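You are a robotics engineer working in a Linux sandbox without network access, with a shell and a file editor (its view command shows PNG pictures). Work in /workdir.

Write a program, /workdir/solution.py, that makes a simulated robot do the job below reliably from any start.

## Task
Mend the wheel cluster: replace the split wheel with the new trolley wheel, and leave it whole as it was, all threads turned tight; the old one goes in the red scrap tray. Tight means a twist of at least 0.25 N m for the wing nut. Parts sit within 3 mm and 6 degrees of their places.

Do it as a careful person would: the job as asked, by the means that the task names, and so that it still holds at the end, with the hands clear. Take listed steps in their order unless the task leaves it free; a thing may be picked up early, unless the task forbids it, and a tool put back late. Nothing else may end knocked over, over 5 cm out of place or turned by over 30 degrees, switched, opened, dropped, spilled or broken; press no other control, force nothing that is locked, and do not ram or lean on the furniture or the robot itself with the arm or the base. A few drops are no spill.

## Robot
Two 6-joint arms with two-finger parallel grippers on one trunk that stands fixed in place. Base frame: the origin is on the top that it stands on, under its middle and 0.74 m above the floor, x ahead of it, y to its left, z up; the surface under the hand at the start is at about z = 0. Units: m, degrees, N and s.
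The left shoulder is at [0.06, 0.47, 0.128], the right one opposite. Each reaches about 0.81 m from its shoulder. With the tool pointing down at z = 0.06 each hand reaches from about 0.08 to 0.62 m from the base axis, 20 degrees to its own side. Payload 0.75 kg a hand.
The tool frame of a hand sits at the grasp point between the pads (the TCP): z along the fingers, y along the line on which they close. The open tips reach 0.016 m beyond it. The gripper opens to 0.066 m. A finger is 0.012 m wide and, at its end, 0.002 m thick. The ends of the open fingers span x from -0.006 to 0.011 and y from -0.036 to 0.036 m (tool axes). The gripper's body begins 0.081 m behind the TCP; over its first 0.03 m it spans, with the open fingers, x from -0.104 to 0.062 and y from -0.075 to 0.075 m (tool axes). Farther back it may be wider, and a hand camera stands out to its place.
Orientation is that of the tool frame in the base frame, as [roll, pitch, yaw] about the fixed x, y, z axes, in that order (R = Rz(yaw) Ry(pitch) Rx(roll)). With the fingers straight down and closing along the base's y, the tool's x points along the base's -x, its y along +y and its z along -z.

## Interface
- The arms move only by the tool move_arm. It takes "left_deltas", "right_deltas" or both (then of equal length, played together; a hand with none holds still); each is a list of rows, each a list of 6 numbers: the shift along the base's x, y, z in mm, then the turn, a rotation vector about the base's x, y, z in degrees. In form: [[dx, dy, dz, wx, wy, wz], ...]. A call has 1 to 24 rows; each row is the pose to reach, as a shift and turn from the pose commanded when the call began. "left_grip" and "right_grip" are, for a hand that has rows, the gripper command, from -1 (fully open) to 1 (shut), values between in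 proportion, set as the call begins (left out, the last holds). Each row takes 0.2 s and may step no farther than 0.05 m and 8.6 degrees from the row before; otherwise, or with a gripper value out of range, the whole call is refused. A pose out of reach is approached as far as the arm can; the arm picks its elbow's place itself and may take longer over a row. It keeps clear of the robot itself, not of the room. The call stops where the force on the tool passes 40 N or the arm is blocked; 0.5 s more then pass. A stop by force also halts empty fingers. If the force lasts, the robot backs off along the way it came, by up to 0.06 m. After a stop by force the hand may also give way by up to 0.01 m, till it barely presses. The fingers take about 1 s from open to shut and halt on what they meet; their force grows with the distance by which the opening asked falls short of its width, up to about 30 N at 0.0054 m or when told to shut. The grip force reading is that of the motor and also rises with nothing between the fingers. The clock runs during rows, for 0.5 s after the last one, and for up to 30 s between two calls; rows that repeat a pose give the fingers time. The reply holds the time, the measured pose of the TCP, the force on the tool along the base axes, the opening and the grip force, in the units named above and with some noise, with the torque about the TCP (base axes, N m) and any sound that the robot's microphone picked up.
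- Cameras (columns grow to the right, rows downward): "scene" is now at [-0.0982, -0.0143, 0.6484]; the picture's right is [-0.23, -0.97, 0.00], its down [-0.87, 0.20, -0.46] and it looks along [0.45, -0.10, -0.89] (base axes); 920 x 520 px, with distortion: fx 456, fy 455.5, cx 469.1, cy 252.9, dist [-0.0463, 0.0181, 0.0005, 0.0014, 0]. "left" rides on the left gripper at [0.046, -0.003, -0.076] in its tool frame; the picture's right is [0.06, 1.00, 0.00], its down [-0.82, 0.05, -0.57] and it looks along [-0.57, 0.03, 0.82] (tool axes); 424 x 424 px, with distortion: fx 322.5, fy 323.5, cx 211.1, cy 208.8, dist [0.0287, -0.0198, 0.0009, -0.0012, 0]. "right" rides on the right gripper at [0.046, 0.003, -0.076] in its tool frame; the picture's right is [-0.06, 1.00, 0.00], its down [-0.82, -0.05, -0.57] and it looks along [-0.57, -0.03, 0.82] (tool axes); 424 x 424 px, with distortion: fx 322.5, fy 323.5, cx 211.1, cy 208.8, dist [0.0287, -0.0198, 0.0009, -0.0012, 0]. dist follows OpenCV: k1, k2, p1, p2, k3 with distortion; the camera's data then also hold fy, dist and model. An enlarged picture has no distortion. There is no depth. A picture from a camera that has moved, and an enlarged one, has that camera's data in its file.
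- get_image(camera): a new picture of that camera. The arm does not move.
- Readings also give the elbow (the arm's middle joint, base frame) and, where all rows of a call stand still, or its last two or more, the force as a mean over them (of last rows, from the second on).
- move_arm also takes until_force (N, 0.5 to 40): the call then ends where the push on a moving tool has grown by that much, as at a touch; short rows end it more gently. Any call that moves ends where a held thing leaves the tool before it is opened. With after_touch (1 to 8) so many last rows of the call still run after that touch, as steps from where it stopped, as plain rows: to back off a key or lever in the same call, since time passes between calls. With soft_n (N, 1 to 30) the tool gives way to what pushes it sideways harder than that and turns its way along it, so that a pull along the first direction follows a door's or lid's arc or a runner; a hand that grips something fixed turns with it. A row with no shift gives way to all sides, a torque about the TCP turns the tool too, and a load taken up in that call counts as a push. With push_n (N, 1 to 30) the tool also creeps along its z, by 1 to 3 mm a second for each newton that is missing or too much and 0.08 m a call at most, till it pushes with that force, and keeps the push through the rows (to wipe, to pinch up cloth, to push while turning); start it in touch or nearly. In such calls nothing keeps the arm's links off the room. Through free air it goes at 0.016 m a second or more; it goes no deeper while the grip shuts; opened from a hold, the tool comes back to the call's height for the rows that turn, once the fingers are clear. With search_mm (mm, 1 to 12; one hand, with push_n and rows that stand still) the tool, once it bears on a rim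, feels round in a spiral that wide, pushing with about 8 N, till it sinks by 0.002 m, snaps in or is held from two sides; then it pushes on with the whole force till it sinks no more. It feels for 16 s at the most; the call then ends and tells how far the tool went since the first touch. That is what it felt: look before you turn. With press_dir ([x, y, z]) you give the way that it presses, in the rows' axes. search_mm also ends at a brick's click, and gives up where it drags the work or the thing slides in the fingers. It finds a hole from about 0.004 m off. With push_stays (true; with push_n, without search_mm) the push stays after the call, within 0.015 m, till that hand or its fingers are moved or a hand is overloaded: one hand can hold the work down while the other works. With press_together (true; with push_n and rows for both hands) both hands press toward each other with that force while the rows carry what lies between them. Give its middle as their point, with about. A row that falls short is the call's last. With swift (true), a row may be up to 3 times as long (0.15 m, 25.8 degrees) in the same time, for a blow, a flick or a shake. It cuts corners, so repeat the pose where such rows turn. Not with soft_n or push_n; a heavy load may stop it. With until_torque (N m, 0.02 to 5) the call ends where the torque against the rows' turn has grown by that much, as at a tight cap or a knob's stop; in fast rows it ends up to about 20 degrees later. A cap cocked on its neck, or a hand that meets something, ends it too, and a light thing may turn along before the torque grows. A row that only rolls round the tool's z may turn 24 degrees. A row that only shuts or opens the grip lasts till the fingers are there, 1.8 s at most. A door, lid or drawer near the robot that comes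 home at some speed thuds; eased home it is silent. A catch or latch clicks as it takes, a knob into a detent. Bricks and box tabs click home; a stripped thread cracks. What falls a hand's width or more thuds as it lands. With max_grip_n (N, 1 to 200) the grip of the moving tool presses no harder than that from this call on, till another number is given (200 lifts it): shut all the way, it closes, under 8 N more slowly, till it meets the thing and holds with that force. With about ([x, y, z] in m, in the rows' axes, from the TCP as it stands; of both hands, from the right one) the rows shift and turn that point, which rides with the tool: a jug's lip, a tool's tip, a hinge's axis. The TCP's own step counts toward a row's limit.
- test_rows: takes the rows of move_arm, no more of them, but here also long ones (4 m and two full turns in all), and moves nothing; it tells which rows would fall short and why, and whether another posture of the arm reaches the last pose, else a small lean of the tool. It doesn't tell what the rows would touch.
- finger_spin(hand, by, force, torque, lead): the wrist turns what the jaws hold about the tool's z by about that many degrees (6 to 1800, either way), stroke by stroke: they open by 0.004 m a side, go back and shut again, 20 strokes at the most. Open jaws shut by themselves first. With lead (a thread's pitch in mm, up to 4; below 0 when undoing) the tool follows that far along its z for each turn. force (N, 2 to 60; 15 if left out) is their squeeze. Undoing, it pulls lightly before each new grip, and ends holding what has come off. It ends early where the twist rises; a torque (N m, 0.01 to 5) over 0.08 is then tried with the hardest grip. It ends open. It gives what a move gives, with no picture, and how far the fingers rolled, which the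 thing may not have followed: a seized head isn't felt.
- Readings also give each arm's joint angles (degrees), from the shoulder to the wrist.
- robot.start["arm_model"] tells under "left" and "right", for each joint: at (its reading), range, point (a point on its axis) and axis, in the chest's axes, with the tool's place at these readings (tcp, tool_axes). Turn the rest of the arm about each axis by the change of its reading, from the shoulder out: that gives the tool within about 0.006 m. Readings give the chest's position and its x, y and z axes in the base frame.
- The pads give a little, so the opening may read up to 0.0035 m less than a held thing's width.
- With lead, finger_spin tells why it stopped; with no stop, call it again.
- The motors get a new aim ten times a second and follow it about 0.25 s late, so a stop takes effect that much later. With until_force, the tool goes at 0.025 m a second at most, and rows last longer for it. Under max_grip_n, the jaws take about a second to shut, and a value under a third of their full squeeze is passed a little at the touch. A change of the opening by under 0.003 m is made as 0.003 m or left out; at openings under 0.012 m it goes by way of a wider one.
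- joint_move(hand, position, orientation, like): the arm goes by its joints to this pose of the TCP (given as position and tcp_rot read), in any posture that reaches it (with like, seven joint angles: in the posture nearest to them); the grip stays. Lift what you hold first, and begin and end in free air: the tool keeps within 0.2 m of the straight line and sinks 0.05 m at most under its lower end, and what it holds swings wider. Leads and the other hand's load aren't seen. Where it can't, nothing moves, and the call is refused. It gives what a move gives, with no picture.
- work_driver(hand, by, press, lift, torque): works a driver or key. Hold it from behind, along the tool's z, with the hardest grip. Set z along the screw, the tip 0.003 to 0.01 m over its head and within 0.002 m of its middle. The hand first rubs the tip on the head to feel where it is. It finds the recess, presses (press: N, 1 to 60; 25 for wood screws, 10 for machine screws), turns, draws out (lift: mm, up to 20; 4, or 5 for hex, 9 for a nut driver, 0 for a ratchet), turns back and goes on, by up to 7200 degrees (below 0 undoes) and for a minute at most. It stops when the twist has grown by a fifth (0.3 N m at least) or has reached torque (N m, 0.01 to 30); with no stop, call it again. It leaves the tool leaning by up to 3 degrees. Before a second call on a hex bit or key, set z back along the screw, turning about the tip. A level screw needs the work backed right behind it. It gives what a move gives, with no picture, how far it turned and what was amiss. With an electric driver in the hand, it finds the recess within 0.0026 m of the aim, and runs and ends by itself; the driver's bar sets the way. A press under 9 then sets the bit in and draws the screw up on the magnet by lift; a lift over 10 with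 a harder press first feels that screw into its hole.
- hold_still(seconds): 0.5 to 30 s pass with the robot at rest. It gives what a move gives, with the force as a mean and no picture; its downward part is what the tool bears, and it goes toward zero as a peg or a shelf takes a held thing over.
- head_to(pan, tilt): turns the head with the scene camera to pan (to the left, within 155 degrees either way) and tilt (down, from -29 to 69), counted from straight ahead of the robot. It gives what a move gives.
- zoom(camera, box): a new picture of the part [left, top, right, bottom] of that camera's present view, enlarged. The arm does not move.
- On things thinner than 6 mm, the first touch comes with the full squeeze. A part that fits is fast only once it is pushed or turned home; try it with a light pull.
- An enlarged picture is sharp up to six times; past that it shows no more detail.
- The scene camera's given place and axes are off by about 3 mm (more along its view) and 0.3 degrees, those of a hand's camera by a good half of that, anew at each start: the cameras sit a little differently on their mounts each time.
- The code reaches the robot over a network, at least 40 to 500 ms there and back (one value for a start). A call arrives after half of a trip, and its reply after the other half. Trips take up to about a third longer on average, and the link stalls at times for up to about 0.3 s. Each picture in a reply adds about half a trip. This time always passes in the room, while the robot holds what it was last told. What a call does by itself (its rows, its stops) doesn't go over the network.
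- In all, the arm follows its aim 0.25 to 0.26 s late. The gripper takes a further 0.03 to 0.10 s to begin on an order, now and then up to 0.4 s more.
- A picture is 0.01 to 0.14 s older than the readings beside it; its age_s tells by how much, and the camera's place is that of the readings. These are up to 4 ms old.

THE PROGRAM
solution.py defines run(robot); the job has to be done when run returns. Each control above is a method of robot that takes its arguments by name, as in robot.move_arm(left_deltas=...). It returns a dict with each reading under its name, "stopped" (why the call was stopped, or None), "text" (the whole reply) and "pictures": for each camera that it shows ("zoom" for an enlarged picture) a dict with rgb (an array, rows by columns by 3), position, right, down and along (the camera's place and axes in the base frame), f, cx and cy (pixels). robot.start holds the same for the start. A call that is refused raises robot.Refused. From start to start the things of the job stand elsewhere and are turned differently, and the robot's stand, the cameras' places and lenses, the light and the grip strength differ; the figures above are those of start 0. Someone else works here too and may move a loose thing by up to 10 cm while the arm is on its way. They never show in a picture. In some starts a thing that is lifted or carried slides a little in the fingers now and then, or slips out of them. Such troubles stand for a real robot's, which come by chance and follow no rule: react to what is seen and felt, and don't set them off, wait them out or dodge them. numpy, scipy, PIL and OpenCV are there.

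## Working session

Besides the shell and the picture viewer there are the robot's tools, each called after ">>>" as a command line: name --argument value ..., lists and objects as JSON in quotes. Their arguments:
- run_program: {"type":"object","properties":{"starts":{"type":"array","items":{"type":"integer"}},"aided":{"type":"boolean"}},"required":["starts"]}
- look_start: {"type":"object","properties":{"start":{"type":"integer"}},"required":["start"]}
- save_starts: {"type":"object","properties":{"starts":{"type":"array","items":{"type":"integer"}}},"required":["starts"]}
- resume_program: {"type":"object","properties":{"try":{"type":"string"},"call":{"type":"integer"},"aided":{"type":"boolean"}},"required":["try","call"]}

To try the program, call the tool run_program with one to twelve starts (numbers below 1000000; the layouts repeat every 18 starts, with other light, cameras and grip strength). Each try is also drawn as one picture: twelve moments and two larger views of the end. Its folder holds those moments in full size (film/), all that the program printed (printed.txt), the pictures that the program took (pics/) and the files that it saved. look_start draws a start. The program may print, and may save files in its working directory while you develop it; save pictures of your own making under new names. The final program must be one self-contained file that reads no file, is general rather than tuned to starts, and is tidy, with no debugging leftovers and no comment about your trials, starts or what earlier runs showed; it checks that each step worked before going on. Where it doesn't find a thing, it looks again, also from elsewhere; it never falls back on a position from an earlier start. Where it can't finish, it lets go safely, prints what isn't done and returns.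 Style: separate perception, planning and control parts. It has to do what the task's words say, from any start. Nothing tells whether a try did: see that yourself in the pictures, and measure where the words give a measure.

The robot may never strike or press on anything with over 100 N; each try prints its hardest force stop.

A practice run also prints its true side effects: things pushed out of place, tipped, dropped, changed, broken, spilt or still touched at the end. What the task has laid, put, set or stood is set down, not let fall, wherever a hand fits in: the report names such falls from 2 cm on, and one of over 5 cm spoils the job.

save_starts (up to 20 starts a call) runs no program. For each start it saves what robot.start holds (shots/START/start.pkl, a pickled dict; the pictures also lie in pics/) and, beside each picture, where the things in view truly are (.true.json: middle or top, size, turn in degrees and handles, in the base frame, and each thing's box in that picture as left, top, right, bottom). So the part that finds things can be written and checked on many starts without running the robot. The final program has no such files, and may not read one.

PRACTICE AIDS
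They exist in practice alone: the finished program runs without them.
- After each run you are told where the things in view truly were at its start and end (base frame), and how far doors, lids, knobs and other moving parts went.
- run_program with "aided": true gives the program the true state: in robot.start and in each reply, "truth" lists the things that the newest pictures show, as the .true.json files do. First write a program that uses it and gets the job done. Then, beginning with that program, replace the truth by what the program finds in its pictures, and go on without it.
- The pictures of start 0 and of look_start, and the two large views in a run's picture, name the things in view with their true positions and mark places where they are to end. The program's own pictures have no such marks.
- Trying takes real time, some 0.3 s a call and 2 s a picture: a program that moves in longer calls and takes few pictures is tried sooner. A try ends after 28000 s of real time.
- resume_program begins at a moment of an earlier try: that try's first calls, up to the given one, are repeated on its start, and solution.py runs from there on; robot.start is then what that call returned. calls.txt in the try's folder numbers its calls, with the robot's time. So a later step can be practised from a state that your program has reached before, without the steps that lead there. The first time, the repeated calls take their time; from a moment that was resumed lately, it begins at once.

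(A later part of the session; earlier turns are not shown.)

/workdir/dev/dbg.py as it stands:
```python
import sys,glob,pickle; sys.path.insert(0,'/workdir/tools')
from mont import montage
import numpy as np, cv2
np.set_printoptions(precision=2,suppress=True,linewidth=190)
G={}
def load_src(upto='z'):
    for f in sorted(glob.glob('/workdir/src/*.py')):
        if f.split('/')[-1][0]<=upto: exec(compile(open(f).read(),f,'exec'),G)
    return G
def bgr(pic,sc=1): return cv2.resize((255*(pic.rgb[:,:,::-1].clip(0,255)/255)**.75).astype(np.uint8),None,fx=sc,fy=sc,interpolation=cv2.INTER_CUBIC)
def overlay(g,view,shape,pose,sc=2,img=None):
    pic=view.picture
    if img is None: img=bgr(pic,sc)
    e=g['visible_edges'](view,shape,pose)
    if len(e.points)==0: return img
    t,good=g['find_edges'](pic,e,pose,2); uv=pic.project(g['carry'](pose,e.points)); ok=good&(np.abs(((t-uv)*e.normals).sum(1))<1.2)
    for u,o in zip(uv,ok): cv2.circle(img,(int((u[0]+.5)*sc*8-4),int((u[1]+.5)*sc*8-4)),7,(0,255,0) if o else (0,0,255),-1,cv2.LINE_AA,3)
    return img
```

```bash
cd /workdir; wc -l src/*.py dev/tail.py; cat src/a_geometry.py src/b_parts.py
```

```text
  129 src/a_geometry.py
  161 src/b_parts.py
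  252 src/c_perception.py
  143 src/c_world.py
  117 src/d_arm_model.py
  202 src/e_planning.py
  266 src/f_control.py
  466 src/g_job.py
   99 dev/tail.py
 1835 total
"""Mend the wheel cluster: exchange the split wheel for the new one.

The wing nuts and the star plate are taken off and laid on the table, the split wheel goes to
the scrap tray, the new wheel goes on its axle, and plate and nuts are put back and tightened.

Parts of this file:
  geometry     rigid frames
  part models  the shapes of the parts, as stacks of convex solids, and how to hold them
  perception   fits those shapes to the edges in pictures; keeps track of what lies where
  arm model    kinematics, and the calibration of true against read poses
  planning     grips, places, viewpoints and routes that are in reach and clear
  control      friction-compensated motion of one arm
  the job      the steps, each with its check

Lengths are in metres and angles in degrees, unless a name says otherwise.
"""
import itertools
from collections import namedtuple
from functools import lru_cache, partial

import cv2
import numpy as np
from scipy.optimize import least_squares
from scipy.spatial.transform import Rotation

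MM = 1e-3
inv = np.linalg.inv
norm = np.linalg.norm


class Trouble(Exception):
    """A step could not be done."""


class Lost(Trouble):
    """A thing is not where it was thought to be."""


class Stuck(Trouble):
    """A thing does not come off with a light pull."""


# ======================================================================== geometry

def frame(rotation=None, origin=(0, 0, 0)):
    pose = np.eye(4)
    if rotation is not None:
        pose[:3, :3] = rotation
    pose[:3, 3] = origin
    return pose


def level(x=0.0, y=0.0, z=0.0, yaw=0.0):
    """An upright frame."""
    c, s = np.cos(np.radians(yaw)), np.sin(np.radians(yaw))
    return frame([[c, -s, 0], [s, c, 0], [0, 0, 1]], (x, y, z))


def rotation_by(vector):
    """The rotation matrix of a rotation vector in radians."""
    return cv2.Rodrigues(np.asarray(vector, float))[0]


def pitched(angle):
    return frame(rotation_by([0, np.radians(angle), 0]))


def nudge(step):
    """The frame of a 6-vector: a shift and a rotation vector in radians."""
    return frame(rotation_by(step[3:]), step[:3])


def gap(goal, pose):
    """The shift and the rotation vector (radians) from pose to goal, in their parent's axes."""
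    turn = Rotation.from_matrix(goal[:3, :3] @ pose[:3, :3].T).as_rotvec()
    return np.r_[goal[:3, 3] - pose[:3, 3], turn]


def apart(pose, other):
    """The distance and the angle between two frames."""
    step = gap(pose, other)
    return norm(step[:3]), np.degrees(norm(step[3:]))


def between(start, end, share):
    step = gap(end, start) * share
    return frame(rotation_by(step[3:]) @ start[:3, :3], start[:3, 3] + step[:3])


def carry(pose, points):
    return np.asarray(points) @ pose[:3, :3].T + pose[:3, 3]


def raised(pose, height):
    return level(z=height) @ pose


def bearing(vector):
    return np.degrees(np.arctan2(vector[1], vector[0]))


def heading(pose):
    return bearing(pose[:, 0])


def lean(pose):
    """The angle between a frame's z and the vertical."""
    return np.degrees(np.arccos(np.clip(pose[2, 2], -1, 1)))


def upright(pose):
    """The frame, set upright by the shortest turn."""
    axis = np.cross(pose[:3, 2], [0, 0, 1])
    turn = axis / max(norm(axis), 1e-9) * np.radians(lean(pose))
    return frame(rotation_by(turn) @ pose[:3, :3], pose[:3, 3])


def wrap(angle, period=360.0):
    return (angle + period / 2) % period - period / 2


def spread(shift_mm, turn_deg):
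    """Standard deviations of a pose as a 6-vector, from one or three numbers of each kind."""
    return np.r_[np.ones(3) * shift_mm * MM, np.radians(np.ones(3) * turn_deg)]


def pointing_down(place, yaw):
    """A tool pose with the fingers down and the hand's camera on the side that yaw names."""
    return level(*place, yaw) @ np.diag([1.0, -1.0, -1.0, 1.0])


# ===================================================================== part models
# A shape is a list of convex solids, those that hide others first. A solid's tone is how it
# should look (warmth, lightness); only solids marked as traced have edges that are fitted.

Solid = namedtuple("Solid", "points tone traced")

TONES = {
    "table": (0.0, 0.0), "wood": (0.20, -0.08), "blue": (-0.32, -0.16), "brass": (0.36, -0.12),
    "steel": (0.0, -0.02), "tyre": (-0.04, -0.10), "orange": (0.48, -0.12),
    "worn tyre": (0.02, -0.26), "worn hub": (0.22, -0.26), "black": (0.0, -0.36),
    "bore": (0.22, -0.40), "red": (0.36, -0.18),
}

STUD_CIRCLE, STUD_BEARINGS = 0.060, (180.0, 60.0, -60.0)
WHEEL_SEAT, PLATE_SEAT, NUT_SEAT, THREAD_TOP, STUD_TOP = 0.033, 0.062, 0.065, 0.073, 0.076
THREAD_PITCH = 1.25 * MM
TRAY_INSIDE, TRAY_FLOOR, TRAY_RIM = 0.060, 0.004, 0.030
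FINGER_REACH, FULL_OPENING = 0.0165, 0.066


def solid(points_mm, tone, traced=True):
    return Solid(np.asarray(points_mm, float) * MM, TONES[tone], traced)


def lathe(profile_mm, tone, traced=True, at=(0, 0)):
    """A solid of revolution from (radius, height) pairs."""
    angles = np.linspace(0, 2 * np.pi, 48, endpoint=False)
    return solid([(at[0] + r * np.cos(a), at[1] + r * np.sin(a), z)
                  for r, z in profile_mm for a in angles], tone, traced)


def moved(shape, pose):
    return [part._replace(points=carry(pose, part.points)) for part in shape]


def backdrop(shape):
    """The shape as something that only hides or lies behind what is fitted."""
    return [part._replace(traced=False) for part in shape]


def corners(shape):
    return np.vstack([part.points for part in shape])


def stud_frame(index, z=0.0):
    """The frame of a stud in the cluster's frame, with x pointing outward."""
    return level(yaw=STUD_BEARINGS[index]) @ level(x=STUD_CIRCLE, z=z)


def nut_shape():
    """The wing nut; the origin is under its hub and the wings lie along y."""
    wing = [(7.5, 3.4), (12.9, 4.8), (18.4, 12.8), (18.7, 15), (18.2, 17.3), (16.8, 19.3),
            (14.6, 20.3), (12.3, 20.1), (10.2, 19), (6.5, 11)]
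    wings = [solid([(x, side * r, z) for r, z in wing for x in (-1.5, 1.5)], "brass") for side in (1, -1)]
    return wings + [lathe([(7.85, 0), (7.85, 11.2)], "brass")]


def star_shape():
    """The sheet of the star plate and of the carrier; its arms lie at STUD_BEARINGS."""
    edge = [(8, 19.8), (66, 12.9), (70, 11.6), (73, 9.2), (75, 5.8), (75.7, 2.5)]
    arm = solid([(x, side * y, z) for x, y in edge for side in (1, -1) for z in (0, 3)], "blue")
    arms = [moved([arm], level(yaw=angle))[0] for angle in STUD_BEARINGS]
    return [lathe([(26, 0), (26, 3)], "blue", False)] + arms


def plate_shape():
    """The star plate; the origin is under its knob."""
    return [lathe([(13, 3), (13, 19.5), (11.5, 21)], "black")] + star_shape()


def wheel_shape(split=False):
    """A wheel; the origin is under its bore."""
    hub, tyre = ("worn hub", "worn tyre") if split else ("orange", "tyre")
    profile = [(25, 1.5), (28.6, 3.6), (30, 7), (30, 21), (28.6, 24.4), (25, 26.5)]
    return [lathe([(6.0, 27.2)], "bore"), lathe([(10.5, 28)], hub, False),
            lathe([(20, 26.4)], hub), lathe(profile, tyre), lathe([(10.5, 0)], hub, False)]


def stand_layers(wheels):
    """What stays of the cluster, with good wheels on the given studs, as (height, shape) pairs.

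    The cluster's origin is on the table under the carrier's middle.
    """
    ticks = np.linspace(-1, 1, 9)
    rim = [(s, t) for s in (1, -1) for t in ticks] + [(t, s) for s in (1, -1) for t in ticks]
    board = solid([(90 * x, 100 * y, z) for x, y in rim for z in (1, 12)], "wood")
    screws = [lathe([(3.4, 14.8)], "steel", at=(78 * s, 88 * t)) for s in (1, -1) for t in (1, -1)]
    stud = lathe([(4, 65), (4, 73), (3, 76)], "steel")
    axle = lathe([(5, 32), (5, 62)], "steel", False)
    layers = [(-0.01, screws + [board]), (0.029, backdrop(moved(star_shape(), level(z=0.029)))),
              (0.035, [lathe([(10.5, 32), (10.5, 62)], "steel", False)])]
    for index in range(3):
        layers += [(0.063, moved([stud], stud_frame(index))), (0.030, moved([axle], stud_frame(index)))]
    return layers + [(WHEEL_SEAT, moved(wheel_shape(), stud_frame(index, WHEEL_SEAT))) for index in wheels]


def stacked(layers):
    """One shape from (height, shape) pairs, as seen from above."""
    return [part for _, shape in sorted(layers, key=lambda layer: -layer[0]) for part in shape]


def tray_shape():
    wall = solid([(x, y, z) for x in (60, 64) for y in (-54, 54) for z in (0, 30)], "red")
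    shape = [solid([(x, y, z) for x in (-60, 60) for y in (-60, 60) for z in (0, 4)], "red", False)]
    for angle in range(0, 360, 90):
        shape += moved([wall, lathe([(9, 0), (9, 30)], "red", False, at=(54, 54))], level(yaw=angle))
    return shape


def finger_shape(opening):
    """Both fingers in the tool's frame, as the hand's camera sees them."""
    half, tip = opening / 2 / MM, FINGER_REACH / MM
    shape = []
    for side in (1, -1):
        blade = [(x, side * (half + out), tip - back) for back in (0, 62)
                 for x in (8.8 + 0.25 * back, -1.4 - 0.169 * back) for out in (0, 1 + 0.24 * back)]
        knuckle = [(x, side * (half + out), z) for x in (-12, 28) for out in (1, 40) for z in (-50, -62)]
        shape += [solid(knuckle, "black", False), solid(blade, "black")]
    return shape


@lru_cache
def hand_points(opening):
    """Points on the fingertips, the fingers and the body of a hand, in the tool's frame."""
    half, tip = opening / 2 / MM, FINGER_REACH / MM

    def section(back):
        return [(x, side * (half + out), tip - back) for side in (1, -1)
                for x in np.linspace(-2 - 0.18 * back, 9 + 0.25 * back, 4)
                for out in np.linspace(0, 2 + 0.25 * back, 3)]

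    fingers = [point for back in range(12, 63, 8) for point in section(back)]
    fingers += [(x, side * (half + out), -50) for x in (-12, 8, 28) for out in (0, 13, 26, 40) for side in (1, -1)]
    body = list(itertools.product(np.linspace(-104, 62, 11), np.linspace(-75, 75, 10), (-81, -111)))
    body += [(64, y, -63) for y in (-21, 0, 21)]
    return [np.array(points) * MM for points in (section(0) + section(5), fingers, body)]


# A grip closes along the part's x (0), y (1) or any diameter (None), at a height over the part's
# origin, and with that point at `pad` in the tool's frame.
Grip = namedtuple("Grip", "axis height pad width opening cost")

# colour: bounds of log(red/green), log(green/blue) and log brightness, against the table's.
# period: the turn about z that leaves the part alike (0: any). leans: how it may come to lie.
Kind = namedtuple("Kind", "shape radius middle colour period leans grips")

BLUE = ((-2, -2, -3), (-0.18, -0.3, 1))
WING_TIPS = Grip(1, 0.015, (0.002, 0, 0.005), 0.0355, 0.050, 0.0)
TYRE = Grip(None, 0.014, (0.003, 0, 0.008), 0.059, FULL_OPENING, 0.0)

NUT = Kind(nut_shape(), 0.019, 0.008, ((-0.02, 0.36, -2), (0.38, 2, 1)), 180, (0, 45, 90, 126),
           (WING_TIPS, Grip(0, 0.006, (0.003, 0, 0.0125), 0.015, 0.030, 3.0)))
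PLATE = Kind(plate_shape(), 0.076, 0.003, BLUE, 120, (0, 18),
             (Grip(None, 0.013, (0.003, 0, 0.010), 0.025, 0.045, 0.0),))
WHEEL = Kind(wheel_shape(), 0.030, 0.020, ((0.35, 0.28, -1.5), (2, 2, 1)), 0, (0, 25, 55, 90), (TYRE,))
SPLIT_WHEEL = WHEEL._replace(shape=wheel_shape(split=True), colour=((0, -0.03, -3), (0.35, 0.3, -0.85)))
TRAY = Kind(tray_shape(), 0.090, 0.015, ((0.55, -0.2, -3), (3, 0.22, 1)), 90, (0,), ())
CLUSTER = Kind(stacked(stand_layers(range(3)) + [(PLATE_SEAT, moved(plate_shape(), level(z=PLATE_SEAT)))]),
               0.135, 0.062, BLUE, 360, (0,), ())
```

```bash
cd /workdir; cat src/c_perception.py src/c_world.py
```

```text
# ====================================================================== perception

View = namedtuple("View", "picture front behind")     # with the solids before and behind the subject
Edges = namedtuple("Edges", "points normals cues")
Fit = namedtuple("Fit", "pose covariance support count")


class Picture:
    """An undistorted picture with the maps that edges are sought in."""

    def __init__(self, data):
        self.focal = np.array([data["f"], data.get("fy", data["f"])], float)
        self.centre = np.array([data["cx"], data["cy"]], float)
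        rgb = np.asarray(data["rgb"], np.float32)
        self.height, self.width = rgb.shape[:2]
        if data.get("dist") is not None:
            lens = np.array([[self.focal[0], 0, self.centre[0]],
                             [0, self.focal[1], self.centre[1]], [0, 0, 1]])
            maps = cv2.initUndistortRectifyMap(lens, np.array(data["dist"], float), None, lens,
                                               (self.width, self.height), cv2.CV_32FC1)
            rgb = cv2.remap(rgb, *maps, cv2.INTER_LINEAR, borderMode=cv2.BORDER_REPLICATE)
        axes = Rotation.from_matrix(np.column_stack([data["right"], data["down"], data["along"]]))
        self.pose = frame(axes.as_matrix(), data["position"])
        self.rgb = cv2.GaussianBlur(rgb, (0, 0), 0.6)
        total = self.rgb.sum(2) + 25
        self.tones = np.dstack([(self.rgb[..., 0] - self.rgb[..., 2]) / total, 0.2 * np.log(total)])

    def pixels(self, points):
        """Where points that are given in the camera's frame lie in the picture."""
        return points[..., :2] / np.maximum(points[..., 2:], 1e-3) * self.focal + self.centre

    def project(self, points):
        return self.pixels(carry(inv(self.pose), points))

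    def holds(self, pixels, margin=3):
        return ((pixels > margin) & (pixels < [self.width - 1 - margin, self.height - 1 - margin])).all(-1)

    def ray(self, pixel):
        return self.pose[:3, :3] @ np.r_[(np.asarray(pixel) - self.centre) / self.focal, 1]

    def scale_at(self, point):
        """Pixels per metre."""
        return self.focal[0] / norm(point - self.pose[:3, 3])

    def colours(self, known):
        """log(red/green), log(green/blue) and log brightness, each against the bare table's."""
        spots = self.project(np.array(list(itertools.product(
            np.arange(0.05, 0.36, 0.01), np.arange(-0.34, 0.35, 0.01), [0]))))
        spots = tuple(spots[self.holds(spots)].astype(int).T[::-1])
        bare = self.rgb[spots][draw(self, known)[0][spots] < 0]
        white = np.median(bare if len(bare) > 20 else self.rgb.reshape(-1, 3), axis=0)
        red, green, blue = np.log((self.rgb + 4) / (white + 4)).transpose(2, 0, 1)
        return np.dstack([red - green, green - blue, (red + green + blue) / 3])


def sample(image, pixels):
    pixels = np.asarray(pixels, np.float32)
    return cv2.remap(image, pixels[..., 0], pixels[..., 1], cv2.INTER_LINEAR,
                     borderMode=cv2.BORDER_REPLICATE)


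def disc(radius):
    return cv2.getStructuringElement(cv2.MORPH_ELLIPSE, (2 * round(radius) + 1,) * 2)


def draw(picture, solids):
    """A map of which solid shows in each pixel (-1: none), and the solids' outlines."""
    labels = np.full((picture.height, picture.width), -1, np.int16)
    to_camera, outlines = inv(picture.pose), {}
    for index in reversed(range(len(solids))):
        seen = carry(to_camera, solids[index].points)
        ahead = seen[:, 2] > 0.012
        if ahead.sum() < 3:
            continue
        pixels = picture.pixels(seen[ahead])
        hull = cv2.convexHull(pixels.astype(np.float32), returnPoints=False).ravel()
        cv2.fillConvexPoly(labels, np.round(pixels[hull] * 16).astype(np.int32), index, shift=4)
        outlines[index] = solids[index].points[ahead][hull], pixels[hull]
    return labels, outlines


def visible_edges(view, shape, pose, spacing=4.0):
    """Points along the outlines of the shape that should show, in the shape's own frame."""
    picture, solids = view.picture, backdrop(view.front) + moved(shape, pose) + backdrop(view.behind)
    labels, outlines = draw(picture, solids)
    tones = np.array([part.tone for part in solids] + [TONES["table"]])
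    found = [(np.zeros((0, 3)), np.zeros((0, 2)), np.zeros((0, 2)))]
    for index, (outline, pixels) in outlines.items():
        if not solids[index].traced:
            continue
        sides = np.roll(pixels, -1, 0) - pixels
        lengths = np.clip(norm(sides, axis=1), 1e-6, 400)
        ends = np.cumsum(lengths)
        count = int(np.clip(ends[-1] / spacing, 12, 400))
        along = (np.arange(count) + 0.5) * ends[-1] / count
        side = np.searchsorted(ends, along)
        share = 1 - (ends[side] - along) / lengths[side]
        points = outline[side] + share[:, None] * (np.roll(outline, -1, 0) - outline)[side]
        spots = picture.project(points)
        normals = sides[side][:, ::-1] * [1, -1]
        normals /= norm(normals, axis=1, keepdims=True) + 1e-9
        keep = picture.holds(spots, 4)
        points, spots, normals = points[keep], spots[keep], normals[keep]
        inner, outer, clear = (labels[tuple(np.round(spots + d * normals).astype(int).T[::-1])]
                               for d in (-1.2, 1.7, 3.4))
        cues = tones[index] - tones[outer]
        keep = ((inner == index) & ((outer > index) | (outer < 0)) & ((clear > index) | (clear < 0))
                & (norm(cues, axis=1) > 0.075))
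        found.append((points[keep], normals[keep], cues[keep]))
    points, normals, cues = (np.vstack(column) for column in zip(*found))
    return Edges(carry(inv(pose), points), normals, cues)


def edge_strength(step, cues):
    """How much of the expected step in tone there is, from -1 to 1."""
    size = norm(cues, axis=-1)
    return np.clip((step * cues).sum(-1) / size / (0.05 + 0.2 * size), -1, 1)


def find_edges(picture, edges, pose, reach):
    """Each point's nearest edge of the expected kind along its normal, and whether it has one."""
    spots = picture.project(carry(pose, edges.points))

    def profile(image, offsets):
        return sample(image, spots[:, None] + offsets[..., None] * edges.normals[:, None])

    offsets = np.arange(-reach - 1.5, reach + 1.6, 0.5)
    tones = profile(picture.tones, offsets[None])
    steps, offsets = tones[:, :-6] - tones[:, 6:], offsets[3:-3]
    size = norm(edges.cues, axis=1)[:, None]
    score = np.minimum((steps * edges.cues[:, None]).sum(-1) / size, 1.2 * size)
    best = np.argmax(score * np.exp(-0.5 * (offsets / reach) ** 2), axis=1)
    good = edge_strength(steps[np.arange(len(best)), best], edges.cues) > 0.35
    fine = np.arange(-2, 2.1, 0.5)
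    colours = profile(picture.rgb, offsets[best][:, None] + fine)
    ramp = (colours * (colours[:, :1] - colours[:, -1:])).sum(2)
    weights = np.maximum(-np.diff(ramp), 0) ** 2
    shift = offsets[best] + weights @ (fine[:-1] + 0.25) / (weights.sum(1) + 1e-9)
    return spots + shift[:, None] * edges.normals, good


def edge_errors(picture, edges, targets, pose):
    """The pixels from each point to its edge, and how a change of the pose moves the point."""
    to_camera = inv(picture.pose) @ pose
    seen = carry(to_camera, edges.points)
    pull = edges.normals * picture.focal / seen[:, 2:]
    pull = np.c_[pull, -(pull * seen[:, :2]).sum(1) / seen[:, 2]] @ to_camera[:3, :3]
    return ((targets - picture.pixels(seen)) * edges.normals).sum(1), np.c_[pull, np.cross(edges.points, pull)]


def refine(views, shape, pose, prior, sigma, first_reach=7):
    """Fit a shape's pose to the edges in the views. sigma is the prior's spread in its own axes."""
    for reach in [*np.geomspace(first_reach, 2, round(3 * np.log(first_reach / 2)) + 1), 2]:
        sets = [(view.picture, visible_edges(view, shape, pose)) for view in views]
        sets = [(picture, edges, *find_edges(picture, edges, pose, reach))
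                for picture, edges in sets if len(edges.points) >= 12]
        if not sets:
            return Fit(pose, np.diag(sigma ** 2), 0.0, 0)
        good = np.concatenate([entry[3] for entry in sets])
        for _ in range(4):
            errors, slopes = map(np.concatenate, zip(*(edge_errors(*entry[:3], pose) for entry in sets)))
            weights = good / (1 + (errors / (0.3 * reach)) ** 2) / (0.45 * reach) ** 2
            covariance = inv(slopes.T @ (slopes * weights[:, None]) + np.diag(sigma ** -2.0))
            off_prior = gap(inv(prior) @ pose, np.eye(4))
            pose = pose @ nudge(covariance @ (slopes.T @ (weights * errors) - off_prior / sigma ** 2))
    matched = good & (np.abs(errors) < 1.2)
    return Fit(pose, covariance, matched.mean(), int(matched.sum()))


def rough_poses(view, shape, guesses, reach):
    """Slide each guess over the picture by up to reach; return (match, guess), the best first."""
    picture = view.picture
    span = reach * picture.scale_at(guesses[0][:3, 3])
    stride = max(2.0, span / 20)
    blurred = cv2.GaussianBlur(picture.tones, (0, 0), 0.7 * stride)
    slope = np.stack(np.gradient(blurred, axis=(1, 0)), axis=2) * -2.5 * stride
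    ticks = np.arange(-np.ceil(span / stride), np.ceil(span / stride) + 1) * stride
    shifts = np.stack(np.meshgrid(ticks, ticks), -1).reshape(-1, 2)
    matches = []
    for guess in guesses:
        edges = visible_edges(view, shape, guess)
        edges = Edges(*(column[::1 + len(column) // 160] for column in edges))
        if len(edges.points) < 12:
            continue
        points = carry(guess, edges.points)
        spots = np.round(picture.project(points)[None] + shifts[:, None]).astype(int)
        inside = picture.holds(spots, 0)
        spots[~inside] = 0
        steps = (slope[spots[..., 1], spots[..., 0]] * edges.normals[..., None]).sum(2)
        scores = (edge_strength(steps, edges.cues) * inside).mean(1)
        depth = np.median(carry(inv(picture.pose), points)[:, 2])
        for _ in range(2):
            best = shifts[np.argmax(scores)]
            shift = picture.pose[:3, :2] @ (best / picture.focal) * depth
            matches.append((scores.max(), frame(origin=shift) @ guess, guess))
            scores[norm(shifts - best, axis=1) < 4 * stride] = -1
    return [match[1:] for match in sorted(matches, key=lambda match: -match[0])]


def merit(fit):
    return fit.count * fit.support ** 2


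def locate(views, shape, guesses, sigma, reach, tries=3, first_reach=7):
    """Search for a shape within reach of each of the guessed poses; return the best fit."""
    fits = [Fit(guesses[0], np.diag(sigma ** 2), 0.0, 0)]
    for view in views:
        for start, guess in rough_poses(view, shape, guesses, reach)[:tries]:
            fits.append(refine(views, shape, start, guess, sigma, first_reach))
    return max(fits, key=merit)


def attitudes(kind):
    """The ways in which a kind of thing may lie, as frames about its middle."""
    step = 30 if kind.radius < 0.05 else 15
    spins = range(0, kind.period, step) if kind.period else [0]
    ways = [level(yaw=spin) for spin in spins]
    for angle in kind.leans[1:]:
        if kind is NUT:
            spins = (-20, 0, 20) if angle == 90 else (0,)
        ways += [level(yaw=side) @ pitched(angle) @ level(yaw=spin)
                 for side in range(0, 360, 60 if kind is PLATE else 30) for spin in spins]
    return [way @ level(z=-kind.middle) for way in ways]


def identify(views, kind, point, reach):
    """Fit a thing that lies in any way with its middle near a point."""
    guesses = [frame(origin=point) @ way for way in attitudes(kind)]
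    loose = len(kind.leans) > 1
    sigma = spread(reach / MM / 2, 20) if loose else spread((30, 30, 4), (0.3, 0.3, 15))
    first_reach = max(7, 0.16 * kind.radius * views[0].picture.scale_at(point))
    return locate(views, kind.shape, guesses, sigma, reach, 10 if loose else 4, first_reach)


def colour_patches(picture, kind, known):
    """The middles of patches in a kind's colour that no known solid accounts for, largest first."""
    alike = [i for i, part in enumerate(known) if part.tone in {own.tone for own in kind.shape}]
    explained = cv2.dilate(np.isin(draw(picture, known)[0], alike).astype(np.uint8), disc(3))
    mask = cv2.inRange(picture.colours(known), *kind.colour) * (explained == 0)
    _, _, stats, middles = cv2.connectedComponentsWithStats(cv2.morphologyEx(mask, cv2.MORPH_CLOSE, disc(2)))
    areas = stats[1:, cv2.CC_STAT_AREA]
    return [middles[1 + i] for i in np.argsort(-areas) if areas[i] >= 5]


def darkest_wheel(picture, cluster):
    """The stud that carries the split wheel, whose tyre is far darker than the good ones."""
    angles = np.radians(np.r_[np.arange(-130, 131, 10)])
    ring = np.c_[0.025 * np.cos(angles), 0.025 * np.sin(angles), np.full(len(angles), 0.0595)]
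    rings = [picture.project(carry(cluster @ stud_frame(index), ring)) for index in range(3)]
    return int(np.argmin(np.median(sample(picture.tones, rings)[..., 1], axis=1)))


class Relief:
    """A map of how high things stand over the table, also grown by several margins."""

    CELL, CORNER, SIZE = 2 * MM, np.array([-0.2, -0.66]), (440, 660)
    MARGINS = np.array([0, 2, 4, 6, 10, 14]) * MM
    POLE = [lathe([(52, 62)], "black"), lathe([(35, 1000)], "black")]

    def __init__(self, solids, clutter):
        heights = np.zeros(self.SIZE, np.float32)
        for part in sorted(solids + self.POLE, key=lambda part: part.points[:, 2].max()):
            cells = np.round((part.points[:, :2] - self.CORNER)[:, ::-1] / self.CELL * 16).astype(np.int32)
            cv2.fillConvexPoly(heights, cv2.convexHull(cells), float(part.points[:, 2].max()), shift=4)
        self.heights = np.maximum(heights, clutter)
        self.grown = np.dstack([cv2.dilate(self.heights, disc(margin / self.CELL)) + margin
                                for margin in self.MARGINS])

    @classmethod
    def cell_points(cls):
        cells = np.stack(np.indices(cls.SIZE), -1) * cls.CELL + cls.CORNER
        return np.dstack([cells, np.zeros(cls.SIZE)])

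    def under(self, points):
        """The heights under the points, one for each margin."""
        cells = np.round((points[..., :2] - self.CORNER) / self.CELL).astype(int)
        return self.grown[tuple(np.clip(cells, 0, np.subtract(self.SIZE, 1)).T)]

    def room(self, points):
        """The widest margin that all points keep; negative if one lies within something."""
        kept = (points[:, 2:] >= self.under(points)).all(0).sum()
        return self.MARGINS[kept - 1] if kept else -1.0

    def meet(self, picture, pixel, height):
        """Where a pixel's ray comes down to that height over what stands there, if in reach."""
        points = picture.pose[:3, 3] + np.arange(0.05, 1.2, 0.002)[:, None] * picture.ray(pixel)
        points = points[points[:, 2] < 0.1]
        floors = self.under(points)[:, 0]
        for point, floor in zip(points, floors):
            if point[2] <= floor + height:
                return point if floor < 0.09 and -0.1 < point[0] < 0.62 and abs(point[1]) < 0.6 else None
        return None


def clutter_heights(picture, known):
    """Whatever is neither bare table nor known, as a steep bank from its near edge on."""
    colours = cv2.GaussianBlur(picture.colours(known), (0, 0), 0.8)
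    lightness = colours[..., 2]
    marked = ((norm(colours[..., :2], axis=2) > 0.2) | (lightness < -0.8)
              | (lightness - cv2.blur(lightness, (15, 15)) < -0.09))
    marked &= cv2.dilate((draw(picture, known)[0] >= 0).astype(np.uint8), disc(9)) == 0
    cells = Relief.cell_points()
    spots = picture.project(cells)
    mask = (sample(marked.astype(np.uint8), spots) > 0) | ~picture.holds(spots, 0)
    mask &= (cells[..., 0] > 0.085) | (np.abs(cells[..., 1]) > 0.085)
    _, groups, stats, _ = cv2.connectedComponentsWithStats(cv2.dilate(mask.astype(np.uint8), disc(8)))
    mask &= stats[groups, cv2.CC_STAT_AREA] > 2000
    mask = cv2.erode(cv2.dilate(mask.astype(np.uint8), disc(35)), disc(30))
    depth = np.maximum(cv2.distanceTransform(mask, cv2.DIST_L2, 5),
                       mask * np.cumsum(mask * (cells[..., 0] > 0.25), axis=0))
    return np.minimum(2.6 * Relief.CELL * depth, 0.25).astype(np.float32)


class Thing:
    """A part that can be moved."""

    def __init__(self, name, kind):
        self.name, self.kind, self.pose = name, kind, None
        self.lost = True            # its pose is at most where it was last
        self.fitted = False         # it sits on the cluster
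        self.snug = False           # a nut that has begun to bear on the plate
        self.misses = 0

    def fit_at(self, pose):
        self.pose, self.lost, self.fitted = pose, False, True

    @property
    def solids(self):
        return moved(self.kind.shape, self.pose)

    @property
    def middle(self):
        return carry(self.pose, [0, 0, self.kind.middle])


class World:
    """What lies where. The cluster, as first seen, fixes the frame of all poses."""

    def __init__(self):
        self.cluster, self.stand, self.things = np.eye(4), [], []
        self.clutter = np.zeros(Relief.SIZE, np.float32)
        self.taken = []             # spots of the table where a thing could not be set down
        self.reliefs = {}

    def set_cluster(self, pose, split_stud):
        self.cluster = pose
        good = [index for index in range(3) if index != split_stud]
        self.stand = [(height, moved(shape, pose)) for height, shape in stand_layers(good)]

    def add(self, name, kind):
        self.things.append(Thing(name, kind))
        return self.things[-1]

    def present(self, without):
        return [thing for thing in self.things if thing is not without and not thing.lost]

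    def layers(self, without=None):
        """All that is known; only what belongs to the cluster and can't turn on it is traced."""
        return self.stand + [
            (thing.pose[2, 3], thing.solids if thing.fitted and thing.kind is not NUT else backdrop(thing.solids))
            for thing in self.present(without)]

    def solids(self, without=None):
        return stacked(self.layers(without))

    def view(self, picture, thing, height, fingers=()):
        """A picture of a thing whose origin is at that height, with what hides and what backs it."""
        layers = self.layers(thing)
        front = stacked([layer for layer in layers if layer[0] > height + 0.005])
        return View(picture, [*fingers, *front], stacked([layer for layer in layers if layer[0] <= height + 0.005]))

    def relief(self, without=None):
        key = (len(self.stand), id(self.clutter), *(thing.pose.tobytes() for thing in self.present(without)))
        if key not in self.reliefs:
            self.reliefs = dict(list(self.reliefs.items())[-2:])
            self.reliefs[key] = Relief(self.solids(without), self.clutter)
        return self.reliefs[key]

    def over_board(self, pose):
        return bool(self.stand) and norm((pose - self.cluster)[:2, 3]) < 0.1

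    def on_stud(self, thing):
        """Whether a thing is threaded on the studs, or on one of them."""
        local = inv(self.cluster) @ thing.pose
        seats = [np.eye(4)] if thing.kind is PLATE else [stud_frame(index) for index in range(3)]
        return (any(norm((local - seat)[:2, 3]) < 2.5 * MM for seat in seats)
                and WHEEL_SEAT - 0.005 < local[2, 3] < STUD_TOP - MM and lean(local) < 8)

    def stands_free(self, thing):
        """Whether a thing stands upright on the table, clear of all else."""
        rim = carry(thing.pose, [level(yaw=yaw)[:3, 0] * thing.kind.radius for yaw in range(0, 360, 20)])
        return (lean(thing.pose) < 6 and thing.pose[2, 3] < 0.006
                and self.relief(thing).under(rim)[:, -1].max() < Relief.MARGINS[-1] + MM)
```

```bash
cd /workdir; cat src/d_arm_model.py src/e_planning.py
```

```text
# ======================================================================= arm model

class Chain:
    """The nominal kinematics of an arm: the poses that its readings and commands speak of."""

    def __init__(self, start, hand):
        model = start["arm_model"][hand]
        self.used = [i for i, (low, high) in enumerate(model["range"]) if low < high]
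        chest = frame(np.transpose(start["chest axes"]), start["chest position"])
        self.rest = np.array(model["at"])[self.used]
        self.limits = np.array(model["range"])[self.used]
        self.points = carry(chest, np.array(model["point"])[self.used])
        axes = np.array(model["axis"])[self.used] @ chest[:3, :3].T
        self.axes = axes / norm(axes, axis=1, keepdims=True)
        tool_axes = Rotation.from_matrix(np.transpose(model["tool_axes"])).as_matrix()
        self.tool = chest @ frame(tool_axes, model["tcp"])
        self.shoulder = self.points[1]
        upper, fore = self.points[2] - self.points[1], self.points[4] - self.points[2]
        self.straight_elbow = self.rest[2] - np.degrees(np.arccos(upper @ fore / norm(upper) / norm(fore)))

    def links(self, joints):
        """The tool's pose, and a point on each joint's axis and its direction."""
        pose, points, axes = np.eye(4), [], []
        for point, axis, turn in zip(self.points, self.axes, np.radians(joints - self.rest)):
            points.append(carry(pose, point))
            axes.append(pose[:3, :3] @ axis)
            rotation = rotation_by(axis * turn)
            pose = pose @ frame(rotation, point - rotation @ point)
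        return pose @ self.tool, np.array(points), np.array(axes)

    def pose(self, joints):
        return self.links(joints)[0]

    def jacobian(self, joints):
        pose, points, axes = self.links(joints)
        return np.vstack([np.cross(axes, pose[:3, 3] - points).T, axes.T])

    def levers(self, joints):
        """How far the weight of the arm hangs out from the shoulder and from the elbow."""
        _, points, _ = self.links(joints)
        upper, fore = points[2] - points[1], points[4] - points[2]
        outward = (upper + fore)[:2] / norm((upper + fore)[:2])
        return np.array([1.7 * upper[:2] @ outward + fore[:2] @ outward, fore[:2] @ outward])

    def solve(self, goal, joints, forward=None):
        """The joints near the given ones that put the tool at goal, or as near as it gets."""
        joints = np.array(joints, float)
        for _ in range(25):
            error = gap(goal, (forward or self.pose)(joints))
            if norm(error) < 2e-5:
                break
            jacobian = self.jacobian(joints)
            step = np.degrees(np.linalg.solve(jacobian.T @ jacobian + 1e-5 * np.eye(6), jacobian.T @ error))
            joints += step / max(1, np.abs(step[:5]).max() / 20)
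            joints[2] = max(joints[2], self.straight_elbow + 5)
        return joints


class Calibration:
    """Where the tool and its camera truly are for given joint readings.

    The unknowns are six joint offsets, the flex of shoulder and elbow, the place of the arm's
    foot and the camera's place on its mount. They are fitted to views of the cluster, whose
    frame thereby becomes the world's, and to views of the fingers. What error remains is taken
    up by `correction`, which the latest view of the cluster sets.
    """

    SIGMA = np.r_[np.radians([3, 3, 3, 4, 4, 3, 1.5, 1.5]), spread(8, 0.2), spread(2, 0.3)]

    def __init__(self, chain, mount):
        self.chain, self.given_mount = chain, mount
        self.values = np.zeros(len(self.SIGMA))
        self.views, self.finger_views = [], []
        self.correction = np.eye(4)

    def tool(self, joints):
        return self.correction @ self._tool(joints, self.values)

    @property
    def mount(self):
        return self._mount(self.values)

    def _tool(self, joints, values):
        offsets = values[:6].copy()
        offsets[1:3] += values[6:8] * self.chain.levers(joints)
        return nudge(values[8:14]) @ self.chain.pose(joints + np.degrees(offsets))

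    def _mount(self, values):
        return nudge(values[14:]) @ self.given_mount

    def add_view(self, joints, seen, covariance, cluster):
        """seen: the cluster's pose in the camera's frame."""
        floor = np.diag(spread(0.2, 0.06) ** 2)
        self.views.append((joints, seen, np.linalg.cholesky(inv(covariance + floor)).T, cluster))
        self._solve()

    def add_fingers(self, seen, covariance):
        """seen: the tool's pose in the camera's frame."""
        floor = np.diag(spread(0.3, 0.4) ** 2)
        self.finger_views.append((seen, np.linalg.cholesky(inv(covariance + floor)).T))
        self._solve()

    def _solve(self):
        def misfit(scaled):
            values = scaled * self.SIGMA
            rows = [scaled]
            for joints, seen, weight, cluster in self.views:
                camera = self._tool(joints, values) @ self._mount(values)
                rows.append(weight @ gap(inv(camera @ seen) @ cluster, np.eye(4)))
            for seen, weight in self.finger_views:
                rows.append(weight @ gap(self._mount(values) @ seen, np.eye(4)))
            return np.concatenate(rows)

        result = least_squares(misfit, self.values / self.SIGMA, max_nfev=4)
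        self.values = result.x * self.SIGMA


# ======================================================================== planning

Plan = namedtuple("Plan", "pose grip cost")
# Where a part is to go. entry: the height of what it has to be threaded on, or None.
Place = namedtuple("Place", "pose entry")

NO_PLAN = Plan(None, None, np.inf)
WANTED_ROOM = np.array([2, 6, 14]) * MM       # round the fingertips, the fingers and the body
TRAVEL_ROOM = 14 * MM
LOOSE_HEIGHT = 0.030                          # anything this high may lie anywhere on the table
HALF_SWEEP = 105


def crowding(relief, pose, opening):
    """The cost of how little room the hand has at a pose; infinite if it would touch."""
    room = np.array([relief.room(carry(pose, points)) for points in hand_points(opening)])
    return np.inf if room.min() < 0 else 3 * np.maximum(1 - room / WANTED_ROOM, 0).sum()


def strain(arm, pose, slack=8):
    """The cost of the arm's posture at and over a pose; infinite if out of reach."""
    cost = 0.0
    for height in (0, 0.05):
        goal = raised(pose, height)
        joints = arm.joints_for(goal)
        bend = joints[2] - arm.chain.straight_elbow
        if (apart(goal, arm.calibration.tool(joints))[0] > MM or bend < 18
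                or (np.abs(joints - arm.chain.limits.mean(1)) > np.ptp(arm.chain.limits, axis=1) / 2 - slack).any()):
            return np.inf
        cost += max(0, 45 - bend) / 40 + abs(joints - arm.joints)[5] / 500
    near_failures = sum(distance < 0.02 and angle < 20 for distance, angle in map(partial(apart, pose), arm.failures))
    return cost + 4 * near_failures


def best_plan(arm, relief, options):
    """The cheapest of some plans, counting in room and posture."""
    options = [plan._replace(cost=plan.cost + crowding(relief, plan.pose, plan.grip.opening)) for plan in options]
    best = NO_PLAN
    for plan in sorted(options, key=lambda plan: plan.cost)[:60]:
        if plan.cost >= best.cost:
            break
        best = min(best, plan._replace(cost=plan.cost + strain(arm, plan.pose)), key=lambda plan: plan.cost)
    return best


def closing_yaws(arm, thing, grip):
    """The headings of the hand with which its fingers close level on the thing, and their costs."""
    if grip.axis is not None:
        across = thing.pose[:3, grip.axis]
        return [(bearing(across) + side, 0) for side in (90, -90) if abs(across[2]) < 0.55]
    if lean(thing.pose) > 6:
        return [(bearing(thing.pose[:3, 2]) + side, 0) for side in (0, 180)]
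    if thing.kind is PLATE:         # best with one of its arms in full view of the camera
        return [(heading(thing.pose) + turn, float(turn % 120 > 0)) for turn in range(0, 360, 20)]
    return [(heading(arm.tool) + turn, 0) for turn in range(0, 360, 15)]


def plan_grasp(arm, world, thing):
    relief, options, axis = world.relief(thing), [], thing.pose[:3, 2]
    for grip in thing.kind.grips:
        contact = carry(thing.pose, [0, 0, grip.height])
        for yaw, cost in closing_yaws(arm, thing, grip):
            aligned = -np.degrees(np.arctan2(axis @ level(yaw=yaw)[:3, 0], axis[2]))
            for pitch in {0, 10, -10, 20, -20, float(np.clip(aligned, -25, 25))}:
                pose = pointing_down(contact, yaw) @ pitched(pitch) @ frame(origin=np.negative(grip.pad))
                tips = carry(pose, hand_points(grip.opening)[0])
                rise = max(0, (relief.under(tips)[:, 0] - tips[:, 2]).max() + 0.3 * MM)
                if rise < FINGER_REACH - grip.pad[2] - 2.5 * MM:
                    options.append(Plan(raised(pose, rise), grip,
                                        grip.cost + cost + abs(pitch - aligned) / 12 + rise / (4 * MM)))
    return best_plan(arm, relief, options)


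def plan_place(arm, world, thing, hold, grip, place):
    """The tool's pose for setting a thing down; hold is the thing's pose in the tool's frame.

    On the table, a thing that is held askew is brought as near upright as the hand can lean.
    """
    now = pointing_down((0, 0, 0), heading(arm.tool)) @ hold
    tilt, askew = lean(now), inv(upright(now)) @ now
    if place.entry and thing.kind is PLATE:
        yaws = [(heading(place.pose) + turn, float(turn > 0)) for turn in (0, 120, 240)]
    else:
        yaws = [(heading(upright(now)) + turn, 0) for turn in range(0, 360, 15)]
    options = []
    for left in [0] if place.entry else np.arange(0, tilt + 1, 5):
        lying = between(np.eye(4), askew, left / max(tilt, 1))
        lying = raised(lying, -carry(lying, corners(thing.kind.shape))[:, 2].min())
        for yaw, cost in yaws:
            pose = level(*place.pose[:3, 3], yaw) @ lying @ inv(hold)
            slant = 180 - lean(pose)
            if slant < (27 if place.entry else 48):
                options.append(Plan(pose, grip, cost + left / 4 + slant / 40))
    return best_plan(arm, world.relief(thing), options)


def free_places(arm, world, thing, near):
    """Places on the bare table with room round a thing, from the nearest to a point on."""
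    free = cv2.distanceTransform((world.relief(thing).heights <= 0).astype(np.uint8), cv2.DIST_L2, 5) * Relief.CELL
    points, free = Relief.cell_points()[::5, ::5].reshape(-1, 3), free[::5, ::5].ravel()
    from_shoulder = norm((points - arm.chain.shoulder)[:, :2], axis=1)
    keep = ((free > thing.kind.radius + 0.03) & (from_shoulder > 0.25) & (from_shoulder < 0.53)
            & (points[:, 0] > 0.07) & (np.abs(points[:, 1]) < 0.42) & (norm(points, axis=1) > 0.17))
    for spot in world.taken:
        keep &= norm(points - spot, axis=1) > thing.kind.radius + 0.04
    costs = norm((points - near)[:, :2], axis=1) + np.maximum(from_shoulder - 0.42, 0)
    return [Place(level(*points[i]), None) for i in np.flatnonzero(keep)[np.argsort(costs[keep])]]


def sweep_middle(arm, world, nut):
    """The heading about which the hand has most room to swing to and fro over a nut."""
    relief = world.relief(nut)
    place = [*nut.pose[:2, 3], NUT_SEAT + WING_TIPS.height + WING_TIPS.pad[2]]
    yaws = np.arange(0, 360, 15)
    room = np.array([min(crowding(relief, pointing_down(place, yaw), WING_TIPS.opening), 20) for yaw in yaws])
    wrist = np.abs(wrap(arm.joints_for(pointing_down(place, 0))[5] + yaws))
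    costs = [room[np.abs(wrap(yaws - yaw)) <= HALF_SWEEP].sum() for yaw in yaws] + wrist / 100
    return yaws[np.argmin(np.where(wrist < 168 - HALF_SWEEP, costs, np.inf))]


def plan_turning_grip(nut, middle, sense):
    """The grip on a nut's wing tips that lies farthest back in the sweep."""
    yaw = middle + wrap(heading(nut.pose) - middle + 12 * sense, 180) - 12 * sense
    place = nut.pose[:3, 3] + [0, 0, WING_TIPS.height + WING_TIPS.pad[2]]
    return Plan(pointing_down(place, yaw), WING_TIPS, 0.0)


def viewpoints(arm, world, point, height):
    """Tool poses from which the camera sees a point; the first three look from well apart."""
    relief, found = world.relief(), []
    for yaw in range(0, 360, 15):
        place = point + level(yaw=yaw)[:3, :3] @ [0.6 * height, 0, height]
        outward = (place - arm.chain.shoulder) * [1, 1, 0]
        pose = pointing_down(place - outward * max(0, 1 - 0.52 / norm(outward)), yaw)
        seen = carry(inv(pose @ arm.calibration.mount), point)
        if norm(seen[:2]) < 0.4 * seen[2] and crowding(relief, pose, FULL_OPENING) < 4 and strain(arm, pose) < 4:
            found.append((arm.joints_for(pose)[5], pose))
    if len(found) < 3:
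        return [pose for _, pose in found]
    wrist = np.array([angle for angle, _ in found])

    def spacing(trio):
        return np.minimum(np.abs(np.diff(wrist[list(trio)])), 85).prod() ** 0.5 - 0.1 * np.abs(wrist[list(trio)]).max()

    trio = max(itertools.combinations(np.argsort(wrist), 3), key=spacing)
    trio = min(trio, trio[::-1], key=lambda order: abs(wrist[order[0]] - arm.joints[5]))
    return [found[i][1] for i in [*trio, *(i for i in range(0, len(found), 3) if i not in trio)]]


def straight(start, end, pace, turn=None):
    """Poses along a line; turn is the change of heading, where that is not the shortest one."""
    turn = wrap(heading(end) - heading(start)) if turn is None else turn
    unturned = frame(level(yaw=-turn)[:3, :3] @ end[:3, :3], end[:3, 3])
    distance, tilt = apart(unturned, start)
    count = int(np.ceil(max(distance / pace, np.hypot(turn, tilt) / 7, 1e-3)))
    poses = [between(start, unturned, (i + 1) / count) for i in range(count)]
    return [frame(level(yaw=turn * (i + 1) / count)[:3, :3] @ pose[:3, :3], pose[:3, 3]) for i, pose in enumerate(poses)]


def plan_route(arm, relief, goal, opening, load):
    """Poses that lead up from the tool, over everything, and end with room to spare over goal.

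    load: points of what the hand holds, in the tool's frame.
    """
    start, points = arm.tool, np.vstack([*hand_points(opening), load])
    change = arm.joints_for(goal) - arm.joints
    turn = change[5] - change[0]
    turn += wrap(heading(goal) - heading(start) - turn)
    halfway = (start + goal)[:3, 3] / 2
    tracks = [straight(start, goal, 0.02, turn)]
    for hub in (goal[:3, 3], start[:3, 3], np.r_[0.21, halfway[1:]], np.r_[0.23, arm.side * 0.2, halfway[2]]):
        before, after = frame(start[:3, :3], hub), frame(goal[:3, :3], hub)
        tracks.append(straight(start, before, 0.02) + straight(before, after, 0.02, turn) + straight(after, goal, 0.02))
    for margin in (5, 3, 1, 0):
        routes = []
        for track in tracks:
            poses = np.array([start] + track)
            heights = poses[:, 2, 3].copy()
            for index, pose in enumerate(poses):
                spots = carry(pose, points)
                floor = np.maximum(relief.under(spots)[:, margin] - Relief.MARGINS[margin], LOOSE_HEIGHT)
                heights[index] += max(0, (floor + TRAVEL_ROOM - spots[:, 2]).max())
            arch = np.minimum(np.maximum.accumulate(heights), np.maximum.accumulate(heights[::-1])[::-1])
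            poses[:, 2, 3] = np.max([arch, np.r_[arch[1:], 0], np.r_[0, arch[:-1]]], axis=0)
            if arch.max() < max(start[2, 3], goal[2, 3], 0.11) + 0.07:
                end = frame(goal[:3, :3], [*goal[:2, 3], heights[-1]])
                routes.append((len(track) + arch.max() / 0.004, straight(start, poses[0], 0.012) + list(poses[1:])
                               + straight(poses[-1], end, 0.015)))
        for _, route in sorted(routes, key=lambda entry: entry[0]):
            if arm.path(route) is not None:
                return route
    raise Trouble("there is no clear way for the hand")


def load_points(kind, hold):
    """Points that fill a held thing, in the tool's frame."""
    ticks = np.linspace(-1, 1, 3 + 2 * int(kind.radius / 0.012)) * kind.radius
    top = corners(kind.shape)[:, 2].max()
    return carry(hold, [(x, y, z) for x in ticks for y in ticks for z in (0, top)
                        if np.hypot(x, y) < 1.02 * kind.radius])
```

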